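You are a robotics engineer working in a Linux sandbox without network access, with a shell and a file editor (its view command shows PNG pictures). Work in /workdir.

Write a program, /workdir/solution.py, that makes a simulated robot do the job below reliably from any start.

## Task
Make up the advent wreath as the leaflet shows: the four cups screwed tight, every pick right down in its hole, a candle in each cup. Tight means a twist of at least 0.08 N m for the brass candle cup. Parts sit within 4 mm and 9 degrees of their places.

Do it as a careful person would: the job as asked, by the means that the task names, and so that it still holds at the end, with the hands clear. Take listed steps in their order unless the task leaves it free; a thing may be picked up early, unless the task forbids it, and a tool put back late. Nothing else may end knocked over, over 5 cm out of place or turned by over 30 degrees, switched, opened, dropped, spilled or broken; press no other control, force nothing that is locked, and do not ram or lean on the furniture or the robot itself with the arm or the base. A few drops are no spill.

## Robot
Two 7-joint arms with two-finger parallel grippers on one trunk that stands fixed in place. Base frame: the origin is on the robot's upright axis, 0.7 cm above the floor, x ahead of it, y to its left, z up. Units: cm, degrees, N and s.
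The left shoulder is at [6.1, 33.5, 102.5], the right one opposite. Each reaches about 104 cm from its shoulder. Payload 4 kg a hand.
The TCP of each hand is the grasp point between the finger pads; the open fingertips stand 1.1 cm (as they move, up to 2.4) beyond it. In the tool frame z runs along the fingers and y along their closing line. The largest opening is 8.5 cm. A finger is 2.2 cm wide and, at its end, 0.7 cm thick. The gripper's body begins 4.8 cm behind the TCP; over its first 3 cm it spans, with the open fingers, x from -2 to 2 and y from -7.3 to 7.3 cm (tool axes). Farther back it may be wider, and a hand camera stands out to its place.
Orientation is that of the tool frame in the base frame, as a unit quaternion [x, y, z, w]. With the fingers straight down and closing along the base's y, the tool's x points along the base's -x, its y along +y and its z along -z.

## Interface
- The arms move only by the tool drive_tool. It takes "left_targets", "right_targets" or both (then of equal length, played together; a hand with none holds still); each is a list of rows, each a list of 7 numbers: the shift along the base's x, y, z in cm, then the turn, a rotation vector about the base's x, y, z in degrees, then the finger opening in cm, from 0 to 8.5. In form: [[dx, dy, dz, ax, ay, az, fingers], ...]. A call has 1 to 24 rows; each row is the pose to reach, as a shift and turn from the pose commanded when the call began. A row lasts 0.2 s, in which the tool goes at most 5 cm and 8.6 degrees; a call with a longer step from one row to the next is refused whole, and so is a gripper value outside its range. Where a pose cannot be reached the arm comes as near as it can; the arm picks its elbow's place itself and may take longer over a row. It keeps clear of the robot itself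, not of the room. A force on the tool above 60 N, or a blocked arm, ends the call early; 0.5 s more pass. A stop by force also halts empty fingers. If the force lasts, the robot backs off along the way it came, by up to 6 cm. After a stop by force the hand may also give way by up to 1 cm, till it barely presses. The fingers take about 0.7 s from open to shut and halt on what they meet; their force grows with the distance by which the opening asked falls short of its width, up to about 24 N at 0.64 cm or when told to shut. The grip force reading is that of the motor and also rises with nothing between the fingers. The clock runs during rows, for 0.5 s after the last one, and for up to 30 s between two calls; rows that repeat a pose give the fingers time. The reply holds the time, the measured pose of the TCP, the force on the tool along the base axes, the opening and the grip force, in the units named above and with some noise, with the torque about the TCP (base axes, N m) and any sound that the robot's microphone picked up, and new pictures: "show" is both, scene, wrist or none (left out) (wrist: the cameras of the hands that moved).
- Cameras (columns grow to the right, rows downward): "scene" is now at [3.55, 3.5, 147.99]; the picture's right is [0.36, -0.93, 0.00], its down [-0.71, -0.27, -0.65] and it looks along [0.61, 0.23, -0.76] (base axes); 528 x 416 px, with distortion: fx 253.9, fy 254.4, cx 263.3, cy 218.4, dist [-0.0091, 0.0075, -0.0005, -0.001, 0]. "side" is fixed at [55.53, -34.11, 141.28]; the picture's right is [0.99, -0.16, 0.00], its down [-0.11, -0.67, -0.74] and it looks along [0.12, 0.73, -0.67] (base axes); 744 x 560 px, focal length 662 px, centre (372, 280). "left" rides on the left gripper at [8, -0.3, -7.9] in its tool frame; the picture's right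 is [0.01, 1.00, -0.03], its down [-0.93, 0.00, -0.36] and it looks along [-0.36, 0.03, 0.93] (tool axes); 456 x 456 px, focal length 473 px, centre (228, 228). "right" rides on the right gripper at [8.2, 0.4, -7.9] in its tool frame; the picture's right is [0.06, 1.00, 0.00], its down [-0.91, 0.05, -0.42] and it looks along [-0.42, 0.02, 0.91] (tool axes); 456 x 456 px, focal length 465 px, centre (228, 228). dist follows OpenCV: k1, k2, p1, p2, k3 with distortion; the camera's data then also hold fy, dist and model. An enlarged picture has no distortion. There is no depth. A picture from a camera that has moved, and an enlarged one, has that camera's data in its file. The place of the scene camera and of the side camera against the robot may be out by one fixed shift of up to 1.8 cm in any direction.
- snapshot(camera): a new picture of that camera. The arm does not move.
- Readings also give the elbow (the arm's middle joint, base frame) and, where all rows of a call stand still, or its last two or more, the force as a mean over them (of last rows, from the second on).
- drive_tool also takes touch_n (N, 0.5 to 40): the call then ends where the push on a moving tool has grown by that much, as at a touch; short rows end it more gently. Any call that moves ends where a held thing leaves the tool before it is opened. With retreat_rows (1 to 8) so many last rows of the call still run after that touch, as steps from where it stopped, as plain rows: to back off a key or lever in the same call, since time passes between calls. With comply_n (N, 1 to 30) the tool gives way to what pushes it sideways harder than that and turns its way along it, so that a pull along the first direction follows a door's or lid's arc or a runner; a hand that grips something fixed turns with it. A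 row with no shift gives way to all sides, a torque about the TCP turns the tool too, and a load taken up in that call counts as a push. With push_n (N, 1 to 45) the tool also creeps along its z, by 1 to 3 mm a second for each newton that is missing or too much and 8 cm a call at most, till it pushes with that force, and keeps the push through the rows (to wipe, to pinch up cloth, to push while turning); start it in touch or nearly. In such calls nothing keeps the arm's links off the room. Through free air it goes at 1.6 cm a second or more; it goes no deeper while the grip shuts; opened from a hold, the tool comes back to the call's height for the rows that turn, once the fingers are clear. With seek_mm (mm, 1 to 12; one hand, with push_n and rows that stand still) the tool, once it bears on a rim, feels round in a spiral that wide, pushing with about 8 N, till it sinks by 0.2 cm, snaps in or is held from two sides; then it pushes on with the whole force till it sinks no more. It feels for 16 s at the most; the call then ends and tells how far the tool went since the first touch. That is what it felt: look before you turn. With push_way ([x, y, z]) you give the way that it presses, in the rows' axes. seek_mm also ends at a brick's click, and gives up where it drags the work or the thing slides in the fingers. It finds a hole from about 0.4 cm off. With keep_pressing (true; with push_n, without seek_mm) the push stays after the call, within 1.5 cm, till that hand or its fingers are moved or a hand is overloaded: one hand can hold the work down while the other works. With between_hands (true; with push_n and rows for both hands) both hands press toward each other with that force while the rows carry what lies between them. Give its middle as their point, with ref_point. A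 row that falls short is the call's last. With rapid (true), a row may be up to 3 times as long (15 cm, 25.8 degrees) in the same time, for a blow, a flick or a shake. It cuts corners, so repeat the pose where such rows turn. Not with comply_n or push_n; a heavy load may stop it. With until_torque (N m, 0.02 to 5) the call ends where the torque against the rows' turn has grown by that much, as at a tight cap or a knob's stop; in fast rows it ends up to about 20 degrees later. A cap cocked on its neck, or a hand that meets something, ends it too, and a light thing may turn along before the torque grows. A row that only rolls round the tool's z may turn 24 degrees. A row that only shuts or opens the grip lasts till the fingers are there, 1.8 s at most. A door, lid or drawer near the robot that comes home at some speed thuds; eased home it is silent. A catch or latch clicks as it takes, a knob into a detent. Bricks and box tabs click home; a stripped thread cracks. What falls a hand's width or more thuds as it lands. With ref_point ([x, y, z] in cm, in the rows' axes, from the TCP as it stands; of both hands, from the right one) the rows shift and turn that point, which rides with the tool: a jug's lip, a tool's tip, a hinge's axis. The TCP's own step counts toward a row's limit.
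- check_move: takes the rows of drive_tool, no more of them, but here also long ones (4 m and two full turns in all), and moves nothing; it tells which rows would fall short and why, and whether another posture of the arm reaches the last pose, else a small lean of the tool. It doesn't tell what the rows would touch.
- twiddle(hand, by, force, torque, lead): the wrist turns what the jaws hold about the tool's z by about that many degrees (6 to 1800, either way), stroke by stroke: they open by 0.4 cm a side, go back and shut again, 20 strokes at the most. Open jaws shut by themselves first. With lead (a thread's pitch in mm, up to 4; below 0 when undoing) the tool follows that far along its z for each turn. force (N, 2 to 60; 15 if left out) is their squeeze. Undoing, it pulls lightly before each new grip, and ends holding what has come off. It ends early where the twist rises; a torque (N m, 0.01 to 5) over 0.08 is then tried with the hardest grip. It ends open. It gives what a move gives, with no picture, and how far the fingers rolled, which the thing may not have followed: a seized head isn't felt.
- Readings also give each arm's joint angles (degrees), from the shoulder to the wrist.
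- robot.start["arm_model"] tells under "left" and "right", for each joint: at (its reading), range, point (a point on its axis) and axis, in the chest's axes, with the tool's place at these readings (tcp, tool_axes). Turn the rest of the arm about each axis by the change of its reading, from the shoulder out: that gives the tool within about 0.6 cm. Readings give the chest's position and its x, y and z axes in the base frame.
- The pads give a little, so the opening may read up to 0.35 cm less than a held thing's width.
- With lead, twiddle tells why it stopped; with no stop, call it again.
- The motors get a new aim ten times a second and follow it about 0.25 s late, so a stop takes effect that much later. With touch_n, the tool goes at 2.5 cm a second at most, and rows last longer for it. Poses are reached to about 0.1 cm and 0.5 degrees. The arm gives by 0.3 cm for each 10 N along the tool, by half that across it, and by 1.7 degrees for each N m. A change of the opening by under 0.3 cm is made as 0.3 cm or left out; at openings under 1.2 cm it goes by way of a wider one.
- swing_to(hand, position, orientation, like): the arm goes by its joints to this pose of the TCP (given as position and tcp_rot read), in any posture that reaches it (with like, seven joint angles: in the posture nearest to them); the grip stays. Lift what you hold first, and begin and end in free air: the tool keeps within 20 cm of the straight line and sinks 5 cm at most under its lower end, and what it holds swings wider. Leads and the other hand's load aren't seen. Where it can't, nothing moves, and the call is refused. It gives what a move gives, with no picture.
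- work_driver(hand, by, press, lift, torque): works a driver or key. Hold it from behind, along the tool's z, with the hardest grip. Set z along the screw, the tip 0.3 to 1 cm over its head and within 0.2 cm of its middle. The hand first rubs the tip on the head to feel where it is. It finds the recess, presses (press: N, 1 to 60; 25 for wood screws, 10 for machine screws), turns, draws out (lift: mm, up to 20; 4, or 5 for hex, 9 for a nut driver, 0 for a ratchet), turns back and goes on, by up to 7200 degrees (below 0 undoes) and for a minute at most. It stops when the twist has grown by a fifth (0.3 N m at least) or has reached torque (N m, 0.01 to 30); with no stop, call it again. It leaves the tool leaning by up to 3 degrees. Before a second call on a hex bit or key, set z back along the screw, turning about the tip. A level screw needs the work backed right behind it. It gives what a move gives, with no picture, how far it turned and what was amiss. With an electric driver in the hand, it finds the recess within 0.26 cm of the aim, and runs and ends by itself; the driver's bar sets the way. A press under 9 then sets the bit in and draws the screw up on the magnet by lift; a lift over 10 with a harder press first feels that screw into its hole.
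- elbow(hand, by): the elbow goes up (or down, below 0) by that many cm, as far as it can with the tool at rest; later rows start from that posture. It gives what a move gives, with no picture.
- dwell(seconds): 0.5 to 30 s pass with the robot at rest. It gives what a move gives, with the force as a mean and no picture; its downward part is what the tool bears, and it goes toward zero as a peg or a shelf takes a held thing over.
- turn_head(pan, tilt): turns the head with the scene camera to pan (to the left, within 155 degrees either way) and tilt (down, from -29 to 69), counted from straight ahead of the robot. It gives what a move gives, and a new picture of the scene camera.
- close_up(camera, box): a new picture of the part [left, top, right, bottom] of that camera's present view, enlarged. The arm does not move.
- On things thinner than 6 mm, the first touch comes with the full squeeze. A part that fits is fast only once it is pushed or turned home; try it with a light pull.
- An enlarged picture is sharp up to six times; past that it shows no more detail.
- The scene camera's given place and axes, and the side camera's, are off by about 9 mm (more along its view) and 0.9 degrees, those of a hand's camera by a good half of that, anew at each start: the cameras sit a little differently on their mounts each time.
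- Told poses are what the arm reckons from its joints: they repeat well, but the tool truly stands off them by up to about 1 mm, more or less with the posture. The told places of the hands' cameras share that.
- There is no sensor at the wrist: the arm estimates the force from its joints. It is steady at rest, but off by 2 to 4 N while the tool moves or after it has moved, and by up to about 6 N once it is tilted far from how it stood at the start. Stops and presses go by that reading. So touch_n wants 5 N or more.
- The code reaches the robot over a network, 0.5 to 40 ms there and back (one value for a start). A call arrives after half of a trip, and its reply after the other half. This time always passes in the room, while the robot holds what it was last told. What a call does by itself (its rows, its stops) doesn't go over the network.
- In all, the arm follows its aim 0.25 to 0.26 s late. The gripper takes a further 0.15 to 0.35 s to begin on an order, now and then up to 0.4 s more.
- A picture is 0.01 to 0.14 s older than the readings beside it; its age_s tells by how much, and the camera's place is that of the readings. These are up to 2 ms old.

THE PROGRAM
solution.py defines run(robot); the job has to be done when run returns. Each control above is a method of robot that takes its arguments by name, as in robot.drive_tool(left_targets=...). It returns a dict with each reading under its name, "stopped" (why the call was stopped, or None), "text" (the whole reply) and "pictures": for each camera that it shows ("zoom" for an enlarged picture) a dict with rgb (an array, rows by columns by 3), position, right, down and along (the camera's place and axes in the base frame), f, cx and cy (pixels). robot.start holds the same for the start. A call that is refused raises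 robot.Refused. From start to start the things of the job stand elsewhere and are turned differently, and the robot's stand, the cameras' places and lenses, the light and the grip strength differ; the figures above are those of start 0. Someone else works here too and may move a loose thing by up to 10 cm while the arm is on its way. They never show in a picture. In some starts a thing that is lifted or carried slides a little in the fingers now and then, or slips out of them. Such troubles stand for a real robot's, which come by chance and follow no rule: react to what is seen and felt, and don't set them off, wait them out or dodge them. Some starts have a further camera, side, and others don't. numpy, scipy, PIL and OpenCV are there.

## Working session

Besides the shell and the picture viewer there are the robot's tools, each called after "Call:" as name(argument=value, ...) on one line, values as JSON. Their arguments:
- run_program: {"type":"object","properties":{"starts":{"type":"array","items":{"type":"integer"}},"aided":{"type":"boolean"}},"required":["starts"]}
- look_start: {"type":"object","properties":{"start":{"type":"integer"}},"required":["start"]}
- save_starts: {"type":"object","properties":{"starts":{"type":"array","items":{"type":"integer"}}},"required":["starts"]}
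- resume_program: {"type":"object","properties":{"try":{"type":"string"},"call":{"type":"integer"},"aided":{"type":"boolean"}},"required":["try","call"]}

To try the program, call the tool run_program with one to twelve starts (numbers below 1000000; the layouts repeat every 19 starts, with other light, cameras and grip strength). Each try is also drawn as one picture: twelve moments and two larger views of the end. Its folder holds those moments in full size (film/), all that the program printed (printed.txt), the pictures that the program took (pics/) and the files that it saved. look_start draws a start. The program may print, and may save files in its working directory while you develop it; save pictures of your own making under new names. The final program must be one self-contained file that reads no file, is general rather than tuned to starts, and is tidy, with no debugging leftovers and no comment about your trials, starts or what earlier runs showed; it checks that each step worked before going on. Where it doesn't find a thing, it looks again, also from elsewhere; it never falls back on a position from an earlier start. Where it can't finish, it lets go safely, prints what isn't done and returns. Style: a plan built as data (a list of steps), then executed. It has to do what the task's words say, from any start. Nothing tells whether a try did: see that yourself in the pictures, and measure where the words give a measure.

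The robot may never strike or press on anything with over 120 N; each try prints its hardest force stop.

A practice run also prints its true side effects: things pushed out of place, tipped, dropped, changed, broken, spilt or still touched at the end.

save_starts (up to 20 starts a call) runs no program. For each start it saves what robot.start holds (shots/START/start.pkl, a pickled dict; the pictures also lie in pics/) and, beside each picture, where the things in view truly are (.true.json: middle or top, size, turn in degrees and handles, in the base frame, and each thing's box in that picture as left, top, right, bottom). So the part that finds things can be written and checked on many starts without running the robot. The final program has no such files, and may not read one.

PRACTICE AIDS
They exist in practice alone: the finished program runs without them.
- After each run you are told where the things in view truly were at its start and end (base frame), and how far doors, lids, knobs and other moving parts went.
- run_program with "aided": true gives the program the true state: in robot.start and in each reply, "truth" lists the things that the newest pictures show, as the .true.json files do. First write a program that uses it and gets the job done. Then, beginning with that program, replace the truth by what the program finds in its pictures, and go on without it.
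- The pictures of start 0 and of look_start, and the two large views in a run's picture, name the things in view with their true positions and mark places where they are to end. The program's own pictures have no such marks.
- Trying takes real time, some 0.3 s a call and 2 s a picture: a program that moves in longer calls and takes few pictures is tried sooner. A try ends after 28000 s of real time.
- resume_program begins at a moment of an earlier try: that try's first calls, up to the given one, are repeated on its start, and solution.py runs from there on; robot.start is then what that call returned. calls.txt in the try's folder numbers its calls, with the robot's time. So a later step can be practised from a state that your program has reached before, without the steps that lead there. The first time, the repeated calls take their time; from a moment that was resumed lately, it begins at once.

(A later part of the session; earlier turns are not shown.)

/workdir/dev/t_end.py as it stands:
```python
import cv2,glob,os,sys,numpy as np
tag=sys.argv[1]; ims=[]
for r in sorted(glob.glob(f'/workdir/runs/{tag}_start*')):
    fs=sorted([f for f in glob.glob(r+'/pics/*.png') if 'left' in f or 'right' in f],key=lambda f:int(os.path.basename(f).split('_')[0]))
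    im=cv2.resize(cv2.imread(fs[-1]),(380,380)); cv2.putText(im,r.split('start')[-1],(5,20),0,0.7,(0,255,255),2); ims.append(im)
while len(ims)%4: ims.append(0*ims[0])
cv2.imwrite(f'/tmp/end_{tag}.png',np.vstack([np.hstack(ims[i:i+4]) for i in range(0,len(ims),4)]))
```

View /tmp/leaf_030.png

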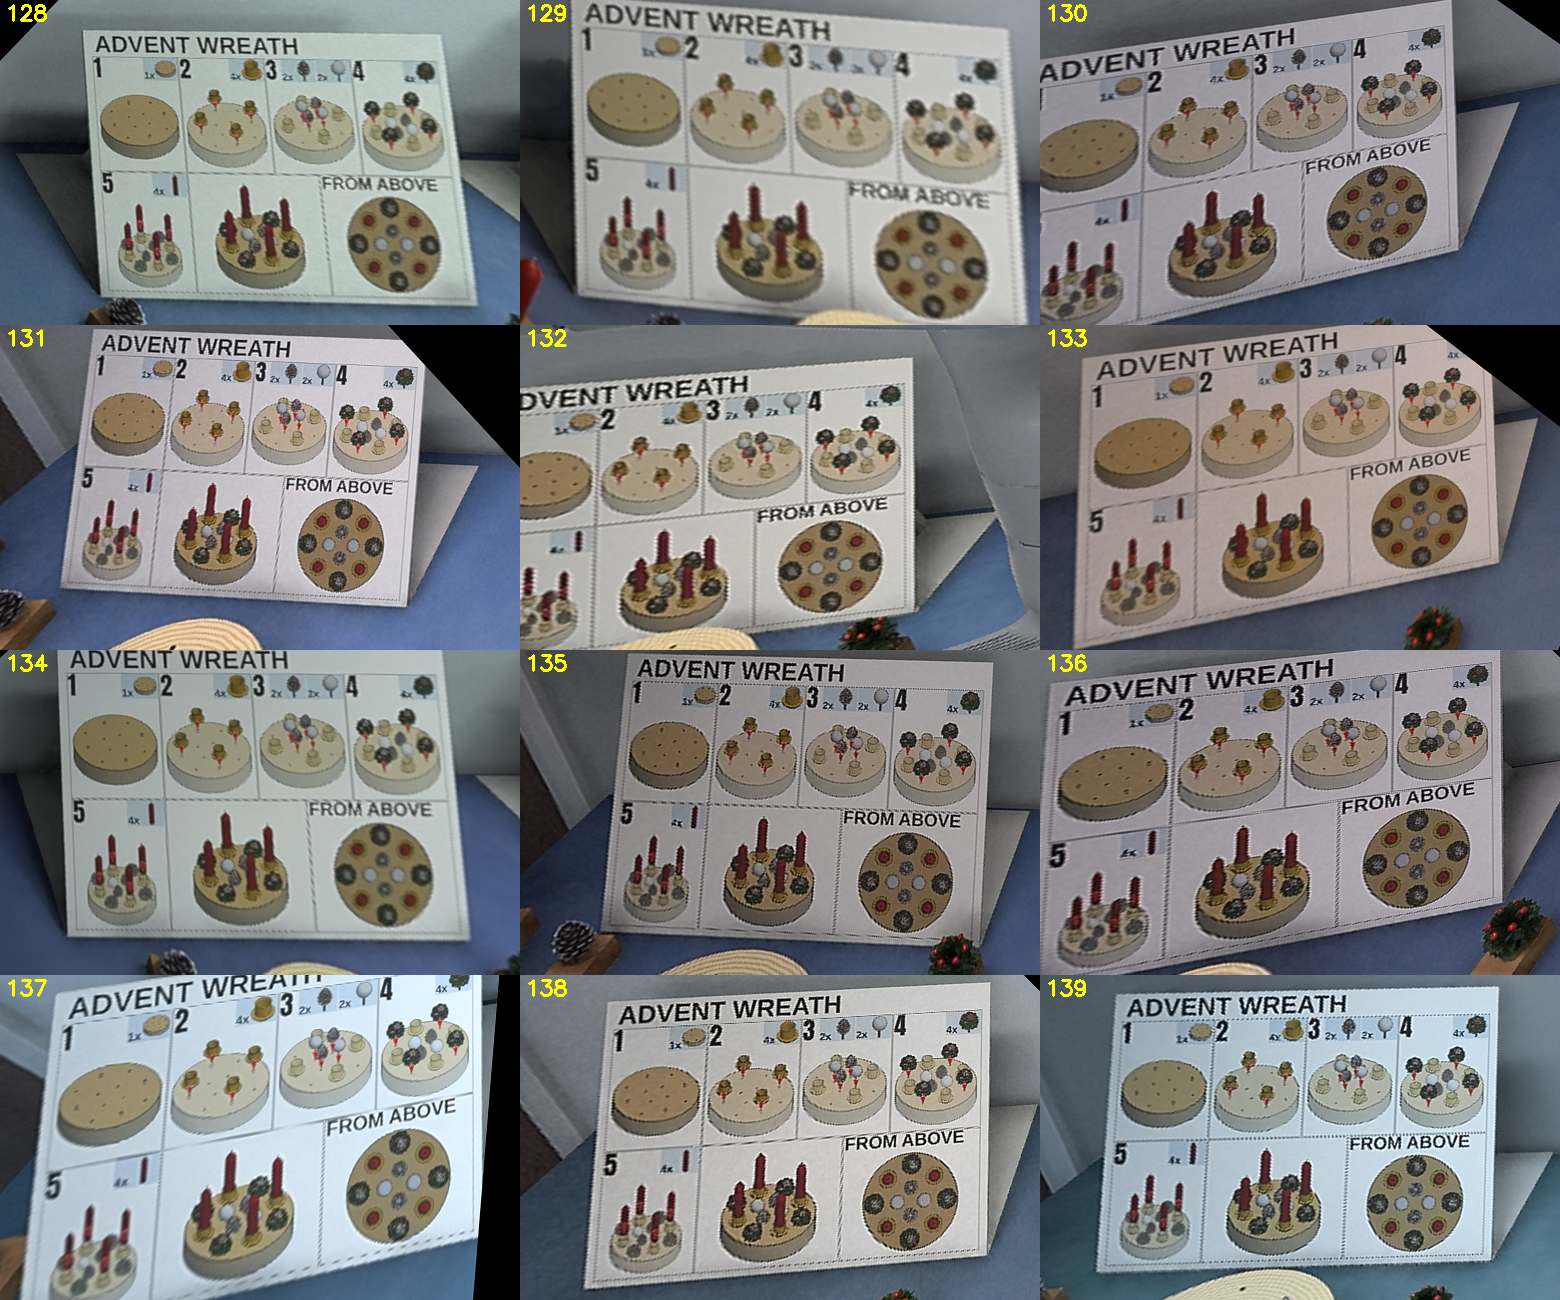

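Call:
run_program(starts=[140,141,142,143,144,145,146,5003,20021,77777,314159,900001])

```text
start 140: the program ran to its end; ended at 1651 s after 805 calls; force stops 0; side effects: none; picture: runs/031_start140/film.png
truly, at the start (base frame, cm): large birch slice middle [72.3, 2.3, 75.8], turned 24.0 degrees; tall red candle middle [56.1, 29.8, 78.8], turned -123.0 degrees; tall red candle middle [62.5, 29.0, 78.8], turned -73.0 degrees; tall red candle middle [68.9, 28.1, 78.8], turned -19.0 degrees; tall red candle middle [75.3, 27.3, 78.8], turned 169.0 degrees; silver ball pick middle [55.7, 20.9, 76.2], turned 74.0 degrees; boxwood pick middle [59.4, -21.7, 76.2], turned -46.0 degrees; frosted cone pick middle [62.1, 19.8, 76.5], turned -167.0 degrees; boxwood pick middle [66.7, -21.6, 76.2], turned 174.0 degrees; silver ball pick middle [68.5, 18.7, 76.2], turned 168.0 degrees; boxwood pick middle [73.9, -21.5, 76.2], turned 151.0 degrees; frosted cone pick middle [74.9, 17.6, 76.5], turned -14.0 degrees; boxwood pick middle [81.1, -21.3, 76.2], turned 72.0 degrees; brass candle cup middle [55.3, 9.4, 74.6], turned -87.0 degrees; brass candle cup middle [57.8, 1.2, 74.6], turned -114.0 degrees; brass candle cup middle [55.8, -3.8, 74.6], turned -82.0 degrees
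truly, at the end (base frame, cm): large birch slice middle [72.5, 2.4, 75.8], turned 19.0 degrees; tall red candle middle [78.9, -0.6, 84.0], turned -140.0 degrees; tall red candle middle [75.5, 8.8, 84.0], turned -84.0 degrees; tall red candle middle [69.4, -3.9, 84.0], turned -46.0 degrees; tall red candle middle [66.1, 5.4, 84.0], turned 154.0 degrees; silver ball pick middle [73.4, -0.3, 78.5], turned 20.0 degrees; boxwood pick middle [79.8, 5.0, 78.5], turned -27.0 degrees; frosted cone pick middle [75.2, 3.4, 78.7], turned 160.0 degrees; boxwood pick middle [69.9, 9.7, 78.5], turned -132.0 degrees; silver ball pick middle [71.5, 5.1, 78.5], turned -156.0 degrees; boxwood pick middle [75.1, -4.9, 78.5], turned 115.0 degrees; frosted cone pick middle [69.8, 1.5, 78.7], turned -31.0 degrees; boxwood pick middle [65.1, -0.1, 78.5], turned 89.0 degrees; brass candle cup middle [75.5, 8.8, 79.3], turned 78.0 degrees; brass candle cup middle [66.1, 5.5, 79.3], turned 64.0 degrees; brass candle cup middle [78.8, -0.6, 79.3], turned 79.0 degrees
place: the cup slipped out of the fingers
The wreath is made up.

start 141: the program ran to its end; ended at 1502 s after 754 calls; force stops 0; side effects: none; picture: runs/031_start141/film.png
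truly, at the start (base frame, cm): large birch slice middle [65.8, 0.8, 76.9], turned -40.0 degrees; tall red candle middle [31.8, 4.2, 80.2], turned -96.0 degrees; tall red candle middle [36.0, 10.1, 80.2], turned 169.0 degrees; tall red candle middle [40.1, 16.0, 80.2], turned 155.0 degrees; tall red candle middle [44.3, 21.8, 80.2], turned -10.0 degrees; silver ball pick middle [42.4, 1.2, 77.4], turned 178.0 degrees; boxwood pick middle [70.3, -23.9, 77.4], turned 141.0 degrees; frosted cone pick middle [46.3, 7.3, 77.7], turned -150.0 degrees; boxwood pick middle [75.4, -17.7, 77.4], turned 71.0 degrees; silver ball pick middle [50.2, 13.3, 77.4], turned -169.0 degrees; boxwood pick middle [80.4, -11.4, 77.4], turned 163.0 degrees; frosted cone pick middle [54.1, 19.4, 77.7], turned 177.0 degrees; boxwood pick middle [85.5, -5.2, 77.4], turned -65.0 degrees; brass candle cup middle [42.3, -5.3, 75.6], turned 45.0 degrees; brass candle cup middle [50.3, -10.9, 75.6], turned -124.0 degrees; brass candle cup middle [57.9, -14.6, 75.6], turned 155.0 degrees
truly, at the end (base frame, cm): large birch slice middle [65.9, 0.8, 76.9], turned -42.0 degrees; tall red candle middle [73.7, 1.2, 86.0], turned -123.0 degrees; tall red candle middle [65.6, 8.6, 86.0], turned 178.0 degrees; tall red candle middle [66.2, -7.0, 86.0], turned 146.0 degrees; tall red candle middle [58.1, 0.4, 86.0], turned -30.0 degrees; silver ball pick middle [68.3, -1.3, 79.9], turned 178.0 degrees; boxwood pick middle [71.8, 7.2, 79.9], turned 142.0 degrees; frosted cone pick middle [68.1, 3.2, 80.2], turned -139.0 degrees; boxwood pick middle [59.6, 6.7, 79.9], turned 44.0 degrees; silver ball pick middle [63.6, 3.0, 79.9], turned 173.0 degrees; boxwood pick middle [72.3, -5.0, 79.9], turned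 145.0 degrees; frosted cone pick middle [63.8, -1.5, 80.2], turned 161.0 degrees; boxwood pick middle [60.1, -5.5, 79.9], turned -47.0 degrees; brass candle cup middle [73.7, 1.2, 80.8], turned -127.0 degrees; brass candle cup middle [65.6, 8.6, 80.8], turned 57.0 degrees; brass candle cup middle [66.3, -7.0, 80.8], turned -42.0 degrees
The wreath is made up.

start 142: the program ran to its end; ended at 1639 s after 822 calls; force stops 0; side effects: none; picture: runs/031_start142/film.png
truly, at the start (base frame, cm): large birch slice middle [72.8, 24.0, 77.8], turned -87.0 degrees; tall red candle middle [53.7, 45.0, 81.1], turned 89.0 degrees; tall red candle middle [60.1, 48.4, 81.1], turned -100.0 degrees; tall red candle middle [66.5, 51.7, 81.1], turned 79.0 degrees; tall red candle middle [72.9, 55.1, 81.1], turned 31.0 degrees; silver ball pick middle [56.7, 36.5, 78.3], turned -130.0 degrees; boxwood pick middle [63.8, 3.0, 78.3], turned -147.0 degrees; frosted cone pick middle [63.2, 39.7, 78.6], turned 8.0 degrees; boxwood pick middle [71.6, 5.0, 78.3], turned -145.0 degrees; silver ball pick middle [69.7, 42.9, 78.3], turned 64.0 degrees; boxwood pick middle [79.4, 7.1, 78.3], turned -88.0 degrees; frosted cone pick middle [76.2, 46.1, 78.6], turned 139.0 degrees; boxwood pick middle [87.2, 9.1, 78.3], turned 110.0 degrees; brass candle cup middle [53.1, 31.1, 76.5], turned -54.0 degrees; brass candle cup middle [53.1, 23.3, 76.5], turned 57.0 degrees; brass candle cup middle [57.2, 16.6, 76.5], turned 60.0 degrees
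truly, at the end (base frame, cm): large birch slice middle [72.9, 24.0, 77.8], turned -89.0 degrees; tall red candle middle [78.6, 18.6, 86.9], turned 71.0 degrees; tall red candle middle [78.4, 29.6, 86.9], turned -118.0 degrees; tall red candle middle [67.5, 18.4, 86.9], turned 43.0 degrees; tall red candle middle [67.3, 29.5, 86.9], turned 3.0 degrees; silver ball pick middle [73.0, 20.9, 80.8], turned -138.0 degrees; boxwood pick middle [81.6, 24.2, 80.8], turned -155.0 degrees; frosted cone pick middle [76.1, 24.1, 81.1], turned -10.0 degrees; boxwood pick middle [72.8, 32.7, 80.8], turned -73.0 degrees; silver ball pick middle [72.9, 27.3, 80.8], turned 55.0 degrees; boxwood pick middle [73.1, 15.3, 80.8], turned -115.0 degrees; frosted cone pick middle [69.7, 23.9, 81.1], turned 112.0 degrees; boxwood pick middle [64.2, 23.8, 80.8], turned 120.0 degrees; brass candle cup middle [67.3, 29.5, 81.7], turned -30.0 degrees; brass candle cup middle [78.6, 18.6, 81.7], turned 87.0 degrees; brass candle cup middle [67.5, 18.4, 81.7], turned 87.0 degrees
The wreath is made up.

start 143: the program ran to its end; ended at 1688 s after 855 calls; force stops 0; side effects: none; picture: runs/031_start143/film.png
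truly, at the start (base frame, cm): large birch slice middle [68.9, 15.4, 76.9], turned -71.0 degrees; tall red candle middle [55.5, 37.6, 79.9], turned 17.0 degrees; tall red candle middle [62.0, 39.0, 79.9], turned -87.0 degrees; tall red candle middle [68.5, 40.4, 79.9], turned -155.0 degrees; tall red candle middle [75.1, 41.8, 79.9], turned 154.0 degrees; silver ball pick middle [51.5, 29.2, 77.3], turned -144.0 degrees; boxwood pick middle [58.6, -11.0, 77.3], turned 6.0 degrees; frosted cone pick middle [58.1, 30.4, 77.6], turned 180.0 degrees; boxwood pick middle [65.7, -8.8, 77.3], turned -174.0 degrees; silver ball pick middle [64.7, 31.6, 77.3], turned 126.0 degrees; boxwood pick middle [72.8, -6.5, 77.3], turned 107.0 degrees; frosted cone pick middle [71.2, 32.8, 77.6], turned 123.0 degrees; boxwood pick middle [79.9, -4.2, 77.3], turned -105.0 degrees; brass candle cup middle [51.0, 21.8, 75.6], turned -76.0 degrees; brass candle cup middle [50.5, 13.0, 75.6], turned -82.0 degrees; brass candle cup middle [51.5, 7.3, 75.6], turned -73.0 degrees
truly, at the end (base frame, cm): large birch slice middle [69.0, 16.1, 76.9], turned -86.0 degrees; tall red candle middle [74.4, 11.3, 85.3], turned -3.0 degrees; tall red candle middle [73.8, 21.6, 85.3], turned -96.0 degrees; tall red candle middle [64.2, 10.7, 85.3], turned -176.0 degrees; tall red candle middle [63.5, 20.9, 85.3], turned 119.0 degrees; silver ball pick middle [69.2, 13.2, 79.6], turned -136.0 degrees; boxwood pick middle [76.9, 16.6, 79.6], turned 15.0 degrees; frosted cone pick middle [71.9, 16.3, 79.9], turned -169.0 degrees; boxwood pick middle [68.5, 24.1, 79.6], turned 131.0 degrees; silver ball pick middle [68.8, 19.0, 79.6], turned 144.0 degrees; boxwood pick middle [69.5, 8.1, 79.6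], turned 99.0 degrees; frosted cone pick middle [66.0, 15.9, 79.9], turned 114.0 degrees; boxwood pick middle [61.0, 15.6, 79.6], turned -78.0 degrees; brass candle cup middle [64.2, 10.6, 80.4], turned 115.0 degrees; brass candle cup middle [73.8, 21.5, 80.4], turned 133.0 degrees; brass candle cup middle [74.4, 11.3, 80.4], turned 127.0 degrees
place: the fingers met something on their way to the cup
place: the fingers met something on their way to the boxwood
place: the candle at -45 degrees may not be right down
place: the candle at 135 degrees may not be right down
The wreath is made up.

start 144: the program ran to its end; ended at 1630 s after 793 calls; force stops 0; side effects: none; picture: runs/031_start144/film.png
truly, at the start (base frame, cm): large birch slice middle [75.9, 14.9, 76.6], turned -88.0 degrees; tall red candle middle [53.2, 42.9, 79.9], turned -133.0 degrees; tall red candle middle [60.4, 42.6, 79.9], turned 56.0 degrees; tall red candle middle [67.7, 42.2, 79.9], turned -90.0 degrees; tall red candle middle [74.9, 41.9, 79.9], turned 98.0 degrees; silver ball pick middle [54.1, 30.9, 77.0], turned 29.0 degrees; boxwood pick middle [64.0, -7.8, 77.0], turned -38.0 degrees; frosted cone pick middle [61.3, 31.4, 77.3], turned -155.0 degrees; boxwood pick middle [71.8, -5.7, 77.0], turned -152.0 degrees; silver ball pick middle [68.6, 31.9, 77.0], turned 85.0 degrees; boxwood pick middle [79.6, -3.5, 77.0], turned -14.0 degrees; frosted cone pick middle [75.8, 32.4, 77.3], turned 141.0 degrees; boxwood pick middle [87.4, -1.4, 77.0], turned -108.0 degrees; brass candle cup middle [54.2, 23.1, 75.2], turned -165.0 degrees; brass candle cup middle [56.8, 14.9, 75.2], turned -84.0 degrees; brass candle cup middle [56.7, 8.1, 75.2], turned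 97.0 degrees
truly, at the end (base frame, cm): large birch slice middle [75.9, 15.0, 76.6], turned -87.0 degrees; tall red candle middle [81.8, 9.7, 85.7], turned -160.0 degrees; tall red candle middle [81.2, 20.9, 85.7], turned 38.0 degrees; tall red candle middle [70.7, 9.1, 85.7], turned -127.0 degrees; tall red candle middle [70.1, 20.3, 85.7], turned 71.0 degrees; silver ball pick middle [76.1, 11.8, 79.5], turned 38.0 degrees; boxwood pick middle [84.6, 15.4, 79.5], turned -37.0 degrees; frosted cone pick middle [79.1, 15.2, 79.8], turned -172.0 degrees; boxwood pick middle [75.4, 23.7, 79.5], turned -70.0 degrees; silver ball pick middle [75.8, 18.2, 79.5], turned 85.0 degrees; boxwood pick middle [76.4, 6.3, 79.5], turned -32.0 degrees; frosted cone pick middle [72.7, 14.8, 79.8], turned 123.0 degrees; boxwood pick middle [67.2, 14.5, 79.5], turned -98.0 degrees; brass candle cup middle [70.7, 9.1, 80.4], turned -82.0 degrees; brass candle cup middle [81.2, 20.8, 80.4], turned 14.0 degrees; brass candle cup middle [81.8, 9.7, 80.4], turned -163.0 degrees
The wreath is made up.

start 145: the program ran to its end; ended at 1780 s after 884 calls; force stops 0; side effects: none; picture: runs/031_start145/film.png
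truly, at the start (base frame, cm): large birch slice middle [70.1, -0.8, 76.6], turned -83.0 degrees; tall red candle middle [58.9, 24.5, 80.1], turned -90.0 degrees; tall red candle middle [66.5, 24.9, 80.1], turned -103.0 degrees; tall red candle middle [74.0, 25.2, 80.1], turned -165.0 degrees; tall red candle middle [81.6, 25.6, 80.1], turned 153.0 degrees; silver ball pick middle [54.4, 17.3, 77.1], turned -53.0 degrees; boxwood pick middle [55.8, -23.0, 77.1], turned -116.0 degrees; frosted cone pick middle [62.0, 17.0, 77.4], turned 153.0 degrees; boxwood pick middle [63.8, -20.2, 77.1], turned -91.0 degrees; silver ball pick middle [69.5, 16.8, 77.1], turned 133.0 degrees; boxwood pick middle [71.7, -17.4, 77.1], turned -50.0 degrees; frosted cone pick middle [77.1, 16.6, 77.4], turned 83.0 degrees; boxwood pick middle [79.7, -14.6, 77.1], turned 131.0 degrees; brass candle cup middle [53.1, 6.2, 75.2], turned 46.0 degrees; brass candle cup middle [51.6, -1.9, 75.2], turned 61.0 degrees; brass candle cup middle [54.8, -7.3, 75.2], turned -87.0 degrees
truly, at the end (base frame, cm): large birch slice middle [70.1, -0.8, 76.6], turned -83.0 degrees; tall red candle middle [76.5, -5.9, 86.1], turned -118.0 degrees; tall red candle middle [75.1, 5.6, 86.1], turned -112.0 degrees; tall red candle middle [65.0, -7.2, 86.1], turned 158.0 degrees; tall red candle middle [63.7, 4.3, 86.1], turned 125.0 degrees; silver ball pick middle [70.4, -4.1, 79.7], turned -89.0 degrees; boxwood pick middle [79.1, 0.3, 79.7], turned -99.0 degrees; frosted cone pick middle [73.4, -0.4, 80.0], turned 152.0 degrees; boxwood pick middle [69.0, 8.3, 79.7], turned -55.0 degrees; silver ball pick middle [69.6, 2.6, 79.7], turned 151.0 degrees; boxwood pick middle [71.1, -9.8, 79.7],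 turned -50.0 degrees; frosted cone pick middle [66.7, -1.2, 80.0], turned 76.0 degrees; boxwood pick middle [61.1, -1.8, 79.7], turned 159.0 degrees; brass candle cup middle [75.2, 5.6, 80.6], turned -66.0 degrees; brass candle cup middle [76.5, -5.9, 80.6], turned -67.0 degrees; brass candle cup middle [63.6, 4.3, 80.6], turned 154.0 degrees
The wreath is made up.

start 146: the program ran to its end; ended at 1513 s after 751 calls; force stops 0; side effects: none; picture: runs/031_start146/film.png
truly, at the start (base frame, cm): large birch slice middle [67.1, -11.0, 77.0], turned -98.0 degrees; tall red candle middle [59.6, 19.2, 80.0], turned -137.0 degrees; tall red candle middle [66.2, 18.6, 80.0], turned -133.0 degrees; tall red candle middle [72.7, 18.0, 80.0], turned -82.0 degrees; tall red candle middle [79.3, 17.3, 80.0], turned -177.0 degrees; silver ball pick middle [60.3, 8.8, 77.4], turned 24.0 degrees; boxwood pick middle [50.6, -29.8, 77.4], turned -90.0 degrees; frosted cone pick middle [66.8, 8.1, 77.7], turned -5.0 degrees; boxwood pick middle [57.9, -30.8, 77.4], turned -161.0 degrees; silver ball pick middle [73.4, 7.3, 77.4], turned -123.0 degrees; boxwood pick middle [65.2, -31.7, 77.4], turned -52.0 degrees; frosted cone pick middle [79.9, 6.6, 77.7], turned -114.0 degrees; boxwood pick middle [72.4, -32.7, 77.4], turned 130.0 degrees; brass candle cup middle [53.5, 7.2, 75.7], turned -146.0 degrees; brass candle cup middle [53.1, -0.2, 75.7], turned -109.0 degrees; brass candle cup middle [53.2, -8.0, 75.7], turned 65.0 degrees
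truly, at the end (base frame, cm): large birch slice middle [66.9, -10.7, 77.0], turned -112.0 degrees; tall red candle middle [69.7, -17.2, 85.2], turned -164.0 degrees; tall red candle middle [73.4, -7.8, 85.2], turned -153.0 degrees; tall red candle middle [60.3, -13.5, 85.2], turned -110.0 degrees; tall red candle middle [64.1, -4.1, 85.2], turned 165.0 degrees; silver ball pick middle [65.8, -13.4, 79.6], turned -39.0 degrees; boxwood pick middle [74.2, -13.6, 79.6], turned -81.0 degrees; frosted cone pick middle [69.6, -11.7, 79.9], turned 4.0 degrees; boxwood pick middle [69.8, -3.4, 79.6], turned -134.0 degrees; silver ball pick middle [67.9, -8.0, 79.6], turned -88.0 degrees; boxwood pick middle [63.9, -18.0, 79.6], turned 10.0 degrees; frosted cone pick middle [64.1, -9.6, 79.9], turned -150.0 degrees; boxwood pick middle [59.5, -7.8, 79.6], turned 112.0 degrees; brass candle cup middle [64.0, -4.1, 80.5], turned -92.0 degrees; brass candle cup middle [73.4, -7.8, 80.5], turned -67.0 degrees; brass candle cup middle [60.3, -13.5, 80.5], turned 130.0 degrees
The wreath is made up.

start 5003: the program ran to its end; ended at 1714 s after 865 calls; force stops 0; side effects: none; picture: runs/031_start5003/film.png
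truly, at the start (base frame, cm): large birch slice middle [64.3, 2.2, 76.9], turned -24.0 degrees; tall red candle middle [30.9, 12.2, 80.1], turned -75.0 degrees; tall red candle middle [35.5, 17.4, 80.1], turned 42.0 degrees; tall red candle middle [40.0, 22.5, 80.1], turned 146.0 degrees; tall red candle middle [44.6, 27.7, 80.1], turned -4.0 degrees; silver ball pick middle [37.3, 4.9, 76.8], turned 149.0 degrees; boxwood pick middle [69.1, -21.4, 77.4], turned -108.0 degrees; frosted cone pick middle [43.5, 10.8, 77.6], turned 34.0 degrees; boxwood pick middle [73.6, -15.2, 77.4], turned -4.0 degrees; silver ball pick middle [46.4, 17.0, 77.4], turned 98.0 degrees; boxwood pick middle [78.0, -8.9, 77.4], turned 96.0 degrees; frosted cone pick middle [49.2, 23.3, 77.6], turned -73.0 degrees; boxwood pick middle [82.5, -2.7, 77.4], turned -44.0 degrees; brass candle cup middle [43.4, -2.9, 75.6], turned -151.0 degrees; brass candle cup middle [49.1, 4.7, 75.6], turned -77.0 degrees; brass candle cup middle [52.7, -9.6, 75.6], turned -12.0 degrees
truly, at the end (base frame, cm): large birch slice middle [64.4, 2.1, 76.9], turned -25.0 degrees; tall red candle middle [71.4, 4.7, 85.6], turned -112.0 degrees; tall red candle middle [61.7, 9.2, 85.6], turned 43.0 degrees; tall red candle middle [66.9, -4.9, 85.6], turned 128.0 degrees; tall red candle middle [57.3, -0.5, 85.6], turned -31.0 degrees; silver ball pick middle [67.1, 0.9, 79.7], turned 167.0 degrees; boxwood pick middle [67.8, 9.6, 79.7], turned -90.0 degrees; frosted cone pick middle [65.6, 4.9, 80.0], turned 43.0 degrees; boxwood pick middle [56.9, 5.7, 79.7], turned -40.0 degrees; silver ball pick middle [61.6, 3.4, 79.7], turned 99.0 degrees; boxwood pick middle [71.9, -1.3, 79.7], turned 94.0 degrees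; frosted cone pick middle [63.0, -0.6, 80.0], turned -100.0 degrees; boxwood pick middle [60.9, -5.4, 79.7], turned -11.0 degrees; brass candle cup middle [71.4, 4.7, 80.6], turned -152.0 degrees; brass candle cup middle [61.8, 9.2, 80.6], turned -79.0 degrees; brass candle cup middle [66.9, -4.9, 80.6], turned -26.0 degrees
place: the cup has slid in the fingers
place: the cup slipped out of the fingers
place: the ball is no longer where it was
The wreath is made up.

start 20021: the program ran to its end; ended at 1601 s after 820 calls; force stops 0; side effects: none; picture: runs/031_start20021/film.png
truly, at the start (base frame, cm): large birch slice middle [67.7, -5.2, 76.0], turned -100.0 degrees; tall red candle middle [56.0, 20.9, 79.1], turned -141.0 degrees; tall red candle middle [62.4, 23.3, 79.1], turned -30.0 degrees; tall red candle middle [68.8, 25.6, 79.1], turned 60.0 degrees; tall red candle middle [75.1, 28.0, 79.1], turned -92.0 degrees; silver ball pick middle [60.7, 8.9, 76.4], turned 169.0 degrees; boxwood pick middle [55.8, -23.8, 76.4], turned 128.0 degrees; frosted cone pick middle [67.3, 10.5, 76.7], turned -164.0 degrees; boxwood pick middle [63.3, -24.3, 76.4], turned -75.0 degrees; silver ball pick middle [73.9, 12.2, 76.4], turned -70.0 degrees; boxwood pick middle [70.8, -24.7, 76.4], turned 159.0 degrees; frosted cone pick middle [80.5, 13.8, 76.7], turned -67.0 degrees; boxwood pick middle [78.4, -25.2, 76.4], turned 155.0 degrees; brass candle cup middle [52.1, 9.0, 74.7], turned -108.0 degrees; brass candle cup middle [52.1, 1.6, 74.7], turned -67.0 degrees; brass candle cup middle [53.1, -4.9, 74.7], turned -158.0 degrees
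truly, at the end (base frame, cm): large birch slice middle [67.8, -5.4, 76.0], turned -100.0 degrees; tall red candle middle [72.0, -11.5, 84.5], turned -166.0 degrees; tall red candle middle [73.8, -1.2, 84.5], turned -48.0 degrees; tall red candle middle [61.7, -9.7, 84.5], turned 34.0 degrees; tall red candle middle [63.6, 0.6, 84.5], turned -119.0 degrees; silver ball pick middle [67.3, -8.3, 78.7], turned 124.0 degrees; boxwood pick middle [75.8, -6.8, 78.7], turned 148.0 degrees; frosted cone pick middle [70.7, -5.9, 79.0], turned 164.0 degrees; boxwood pick middle [69.2, 2.6, 78.7], turned -39.0 degrees; silver ball pick middle [68.3, -2.5, 78.7], turned -62.0 degrees; boxwood pick middle [66.4, -13.4, 78.7], turned -129.0 degrees; frosted cone pick middle [64.8, -4.9, 79.0], turned -94.0 degrees; boxwood pick middle [59.8, -4.0, 78.7], turned 136.0 degrees; brass candle cup middle [73.8, -1.2, 79.6], turned -129.0 degrees; brass candle cup middle [72.0, -11.4, 79.6], turned -109.0 degrees; brass candle cup middle [61.8, -9.6, 79.6], turned -168.0 degrees
The wreath is made up.

start 77777: the program ran to its end; ended at 1759 s after 893 calls; force stops 0; side effects: none; picture: runs/031_start77777/film.png
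truly, at the start (base frame, cm): large birch slice middle [68.9, 15.4, 76.9], turned -71.0 degrees; tall red candle middle [55.5, 37.6, 79.9], turned 17.0 degrees; tall red candle middle [62.0, 39.0, 79.9], turned -87.0 degrees; tall red candle middle [68.5, 40.4, 79.9], turned -155.0 degrees; tall red candle middle [75.1, 41.8, 79.9], turned 154.0 degrees; silver ball pick middle [51.5, 29.2, 77.3], turned -144.0 degrees; boxwood pick middle [58.6, -11.0, 77.3], turned 6.0 degrees; frosted cone pick middle [58.1, 30.4, 77.6], turned -180.0 degrees; boxwood pick middle [65.7, -8.8, 77.3], turned -174.0 degrees; silver ball pick middle [64.7, 31.6, 77.3], turned 126.0 degrees; boxwood pick middle [72.8, -6.5, 77.3], turned 107.0 degrees; frosted cone pick middle [71.2, 32.8, 77.6], turned 123.0 degrees; boxwood pick middle [79.9, -4.2, 77.3], turned -105.0 degrees; brass candle cup middle [51.0, 21.8, 75.6], turned -76.0 degrees; brass candle cup middle [50.5, 13.0, 75.6], turned -82.0 degrees; brass candle cup middle [51.5, 7.3, 75.6], turned -73.0 degrees
truly, at the end (base frame, cm): large birch slice middle [68.6, 15.3, 76.9], turned -77.0 degrees; tall red candle middle [74.8, 11.5, 85.3], turned -1.0 degrees; tall red candle middle [72.5, 21.5, 85.3], turned -105.0 degrees; tall red candle middle [64.8, 9.2, 85.3], turned 179.0 degrees; tall red candle middle [62.4, 19.2, 85.3], turned 128.0 degrees; silver ball pick middle [67.9, 18.2, 79.6], turned 153.0 degrees; boxwood pick middle [76.4, 17.2, 79.6], turned 25.0 degrees; frosted cone pick middle [71.5, 16.0, 79.9], turned -171.0 degrees; boxwood pick middle [66.8, 23.1, 79.6], turned 140.0 degrees; silver ball pick middle [69.3, 12.5, 79.6], turned 36.0 degrees; boxwood pick middle [70.4, 7.5, 79.6],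 turned 109.0 degrees; frosted cone pick middle [65.7, 14.7, 79.9], turned 87.0 degrees; boxwood pick middle [60.8, 13.5, 79.6], turned -115.0 degrees; brass candle cup middle [64.8, 9.2, 80.4], turned 117.0 degrees; brass candle cup middle [72.4, 21.5, 80.4], turned 83.0 degrees; brass candle cup middle [74.8, 11.5, 80.4], turned 110.0 degrees
place: the ball has slid in the fingers
place: the ball has slid in the fingers
place: the ball has slid in the fingers
The wreath is made up.

start 314159: the program ran to its end; ended at 1512 s after 769 calls; force stops 0; side effects: none; picture: runs/031_start314159/film.png
truly, at the start (base frame, cm): large birch slice middle [67.1, -11.0, 77.0], turned -98.0 degrees; tall red candle middle [59.6, 19.2, 80.0], turned -137.0 degrees; tall red candle middle [66.2, 18.6, 80.0], turned -133.0 degrees; tall red candle middle [72.7, 18.0, 80.0], turned -82.0 degrees; tall red candle middle [79.3, 17.3, 80.0], turned -177.0 degrees; silver ball pick middle [60.3, 8.8, 77.4], turned 24.0 degrees; boxwood pick middle [50.6, -29.8, 77.4], turned -90.0 degrees; frosted cone pick middle [66.8, 8.1, 77.7], turned -5.0 degrees; boxwood pick middle [57.9, -30.8, 77.4], turned -161.0 degrees; silver ball pick middle [73.4, 7.3, 77.4], turned -123.0 degrees; boxwood pick middle [65.2, -31.7, 77.4], turned -52.0 degrees; frosted cone pick middle [79.9, 6.6, 77.7], turned -114.0 degrees; boxwood pick middle [72.4, -32.7, 77.4], turned 130.0 degrees; brass candle cup middle [53.5, 7.2, 75.7], turned -146.0 degrees; brass candle cup middle [53.1, -0.2, 75.7], turned -109.0 degrees; brass candle cup middle [53.2, -8.0, 75.7], turned 65.0 degrees
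truly, at the end (base frame, cm): large birch slice middle [66.5, -11.0, 77.0], turned -108.0 degrees; tall red candle middle [69.8, -17.4, 85.2], turned -172.0 degrees; tall red candle middle [72.9, -7.7, 85.2], turned -151.0 degrees; tall red candle middle [60.1, -14.3, 85.2], turned -110.0 degrees; tall red candle middle [63.2, -4.7, 85.2], turned 155.0 degrees; silver ball pick middle [65.6, -13.8, 79.6], turned -30.0 degrees; boxwood pick middle [74.0, -13.5, 79.6], turned -72.0 degrees; frosted cone pick middle [69.3, -11.9, 79.9], turned 4.0 degrees; boxwood pick middle [68.9, -3.5, 79.6], turned -124.0 degrees; silver ball pick middle [67.4, -8.3, 79.6], turned -79.0 degrees; boxwood pick middle [64.1, -18.6, 79.6], turned 20.0 degrees; frosted cone pick middle [63.7, -10.1, 79.9], turned -150.0 degrees; boxwood pick middle [59.0, -8.7, 79.6], turned 112.0 degrees; brass candle cup middle [60.2, -14.3, 80.5], turned -122.0 degrees; brass candle cup middle [72.9, -7.8, 80.5], turned -63.0 degrees; brass candle cup middle [63.2, -4.7, 80.5], turned 129.0 degrees
The wreath is made up.

start 900001: the program ran to its end; ended at 1592 s after 805 calls; force stops 0; side effects: none; picture: runs/031_start900001/film.png
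truly, at the start (base frame, cm): large birch slice middle [72.8, 24.0, 77.8], turned -87.0 degrees; tall red candle middle [53.7, 45.0, 81.1], turned 89.0 degrees; tall red candle middle [60.1, 48.4, 81.1], turned -100.0 degrees; tall red candle middle [66.5, 51.7, 81.1], turned 79.0 degrees; tall red candle middle [72.9, 55.1, 81.1], turned 31.0 degrees; silver ball pick middle [56.7, 36.5, 78.3], turned -130.0 degrees; boxwood pick middle [63.8, 3.0, 78.3], turned -147.0 degrees; frosted cone pick middle [63.2, 39.7, 78.6], turned 8.0 degrees; boxwood pick middle [71.6, 5.0, 78.3], turned -145.0 degrees; silver ball pick middle [69.7, 42.9, 78.3], turned 64.0 degrees; boxwood pick middle [79.4, 7.1, 78.3], turned -88.0 degrees; frosted cone pick middle [76.2, 46.1, 78.6], turned 139.0 degrees; boxwood pick middle [87.2, 9.1, 78.3], turned 110.0 degrees; brass candle cup middle [53.1, 31.1, 76.5], turned -54.0 degrees; brass candle cup middle [53.1, 23.3, 76.5], turned 57.0 degrees; brass candle cup middle [57.2, 16.6, 76.5], turned 60.0 degrees
truly, at the end (base frame, cm): large birch slice middle [72.9, 24.0, 77.8], turned -89.0 degrees; tall red candle middle [78.6, 18.6, 86.9], turned 70.0 degrees; tall red candle middle [78.3, 29.8, 86.9], turned -118.0 degrees; tall red candle middle [67.4, 18.4, 86.9], turned 43.0 degrees; tall red candle middle [67.1, 29.4, 86.9], turned 3.0 degrees; silver ball pick middle [73.0, 20.8, 80.8], turned -139.0 degrees; boxwood pick middle [81.6, 24.2, 80.8], turned -156.0 degrees; frosted cone pick middle [76.0, 24.1, 81.1], turned -10.0 degrees; boxwood pick middle [72.6, 32.7, 80.8], turned -72.0 degrees; silver ball pick middle [72.8, 27.2, 80.8], turned 55.0 degrees; boxwood pick middle [73.1, 15.3, 80.8], turned -116.0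 degrees; frosted cone pick middle [69.6, 23.9, 81.1], turned 112.0 degrees; boxwood pick middle [64.2, 23.8, 80.8], turned 119.0 degrees; brass candle cup middle [67.2, 29.4, 81.7], turned -31.0 degrees; brass candle cup middle [78.6, 18.6, 81.7], turned 96.0 degrees; brass candle cup middle [67.5, 18.3, 81.7], turned 90.0 degrees
The wreath is made up.
```

```bash
cd /workdir; python3 dev/t_end.py 031; cmp solution.py runs/031_start143/solution.py && echo same; grep -v -E "^[0-9]+ [0-9.]+ s [a-z_]+$" runs/031_start143/calls.txt | head -20; sed -n 40,75p runs/031_start143/calls.txt | tr '\n' ';'
```

```text
same
40 83.4 s snapshot;41 85.6 s drive_tool;42 85.6 s snapshot;43 99.5 s drive_tool;44 99.5 s snapshot;45 101.9 s drive_tool;46 101.9 s snapshot;47 106.9 s drive_tool;48 106.9 s snapshot;49 109.5 s drive_tool;50 111.1 s drive_tool;51 111.1 s snapshot;52 112.9 s drive_tool;53 112.9 s snapshot;54 114.9 s drive_tool;55 115.0 s snapshot;56 116.6 s drive_tool;57 116.7 s snapshot;58 117.8 s drive_tool;59 120.7 s drive_tool;60 121.9 s drive_tool;61 124.6 s drive_tool;62 125.7 s drive_tool;63 128.2 s drive_tool;64 129.4 s drive_tool;65 132.3 s drive_tool;66 133.4 s drive_tool;67 136.9 s drive_tool;68 138.1 s drive_tool;69 141.0 s drive_tool;70 142.1 s drive_tool;71 145.4 s drive_tool;72 147.5 s drive_tool;73 148.7 s drive_tool;74 150.0 s drive_tool;75 152.6 s drive_tool;
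```

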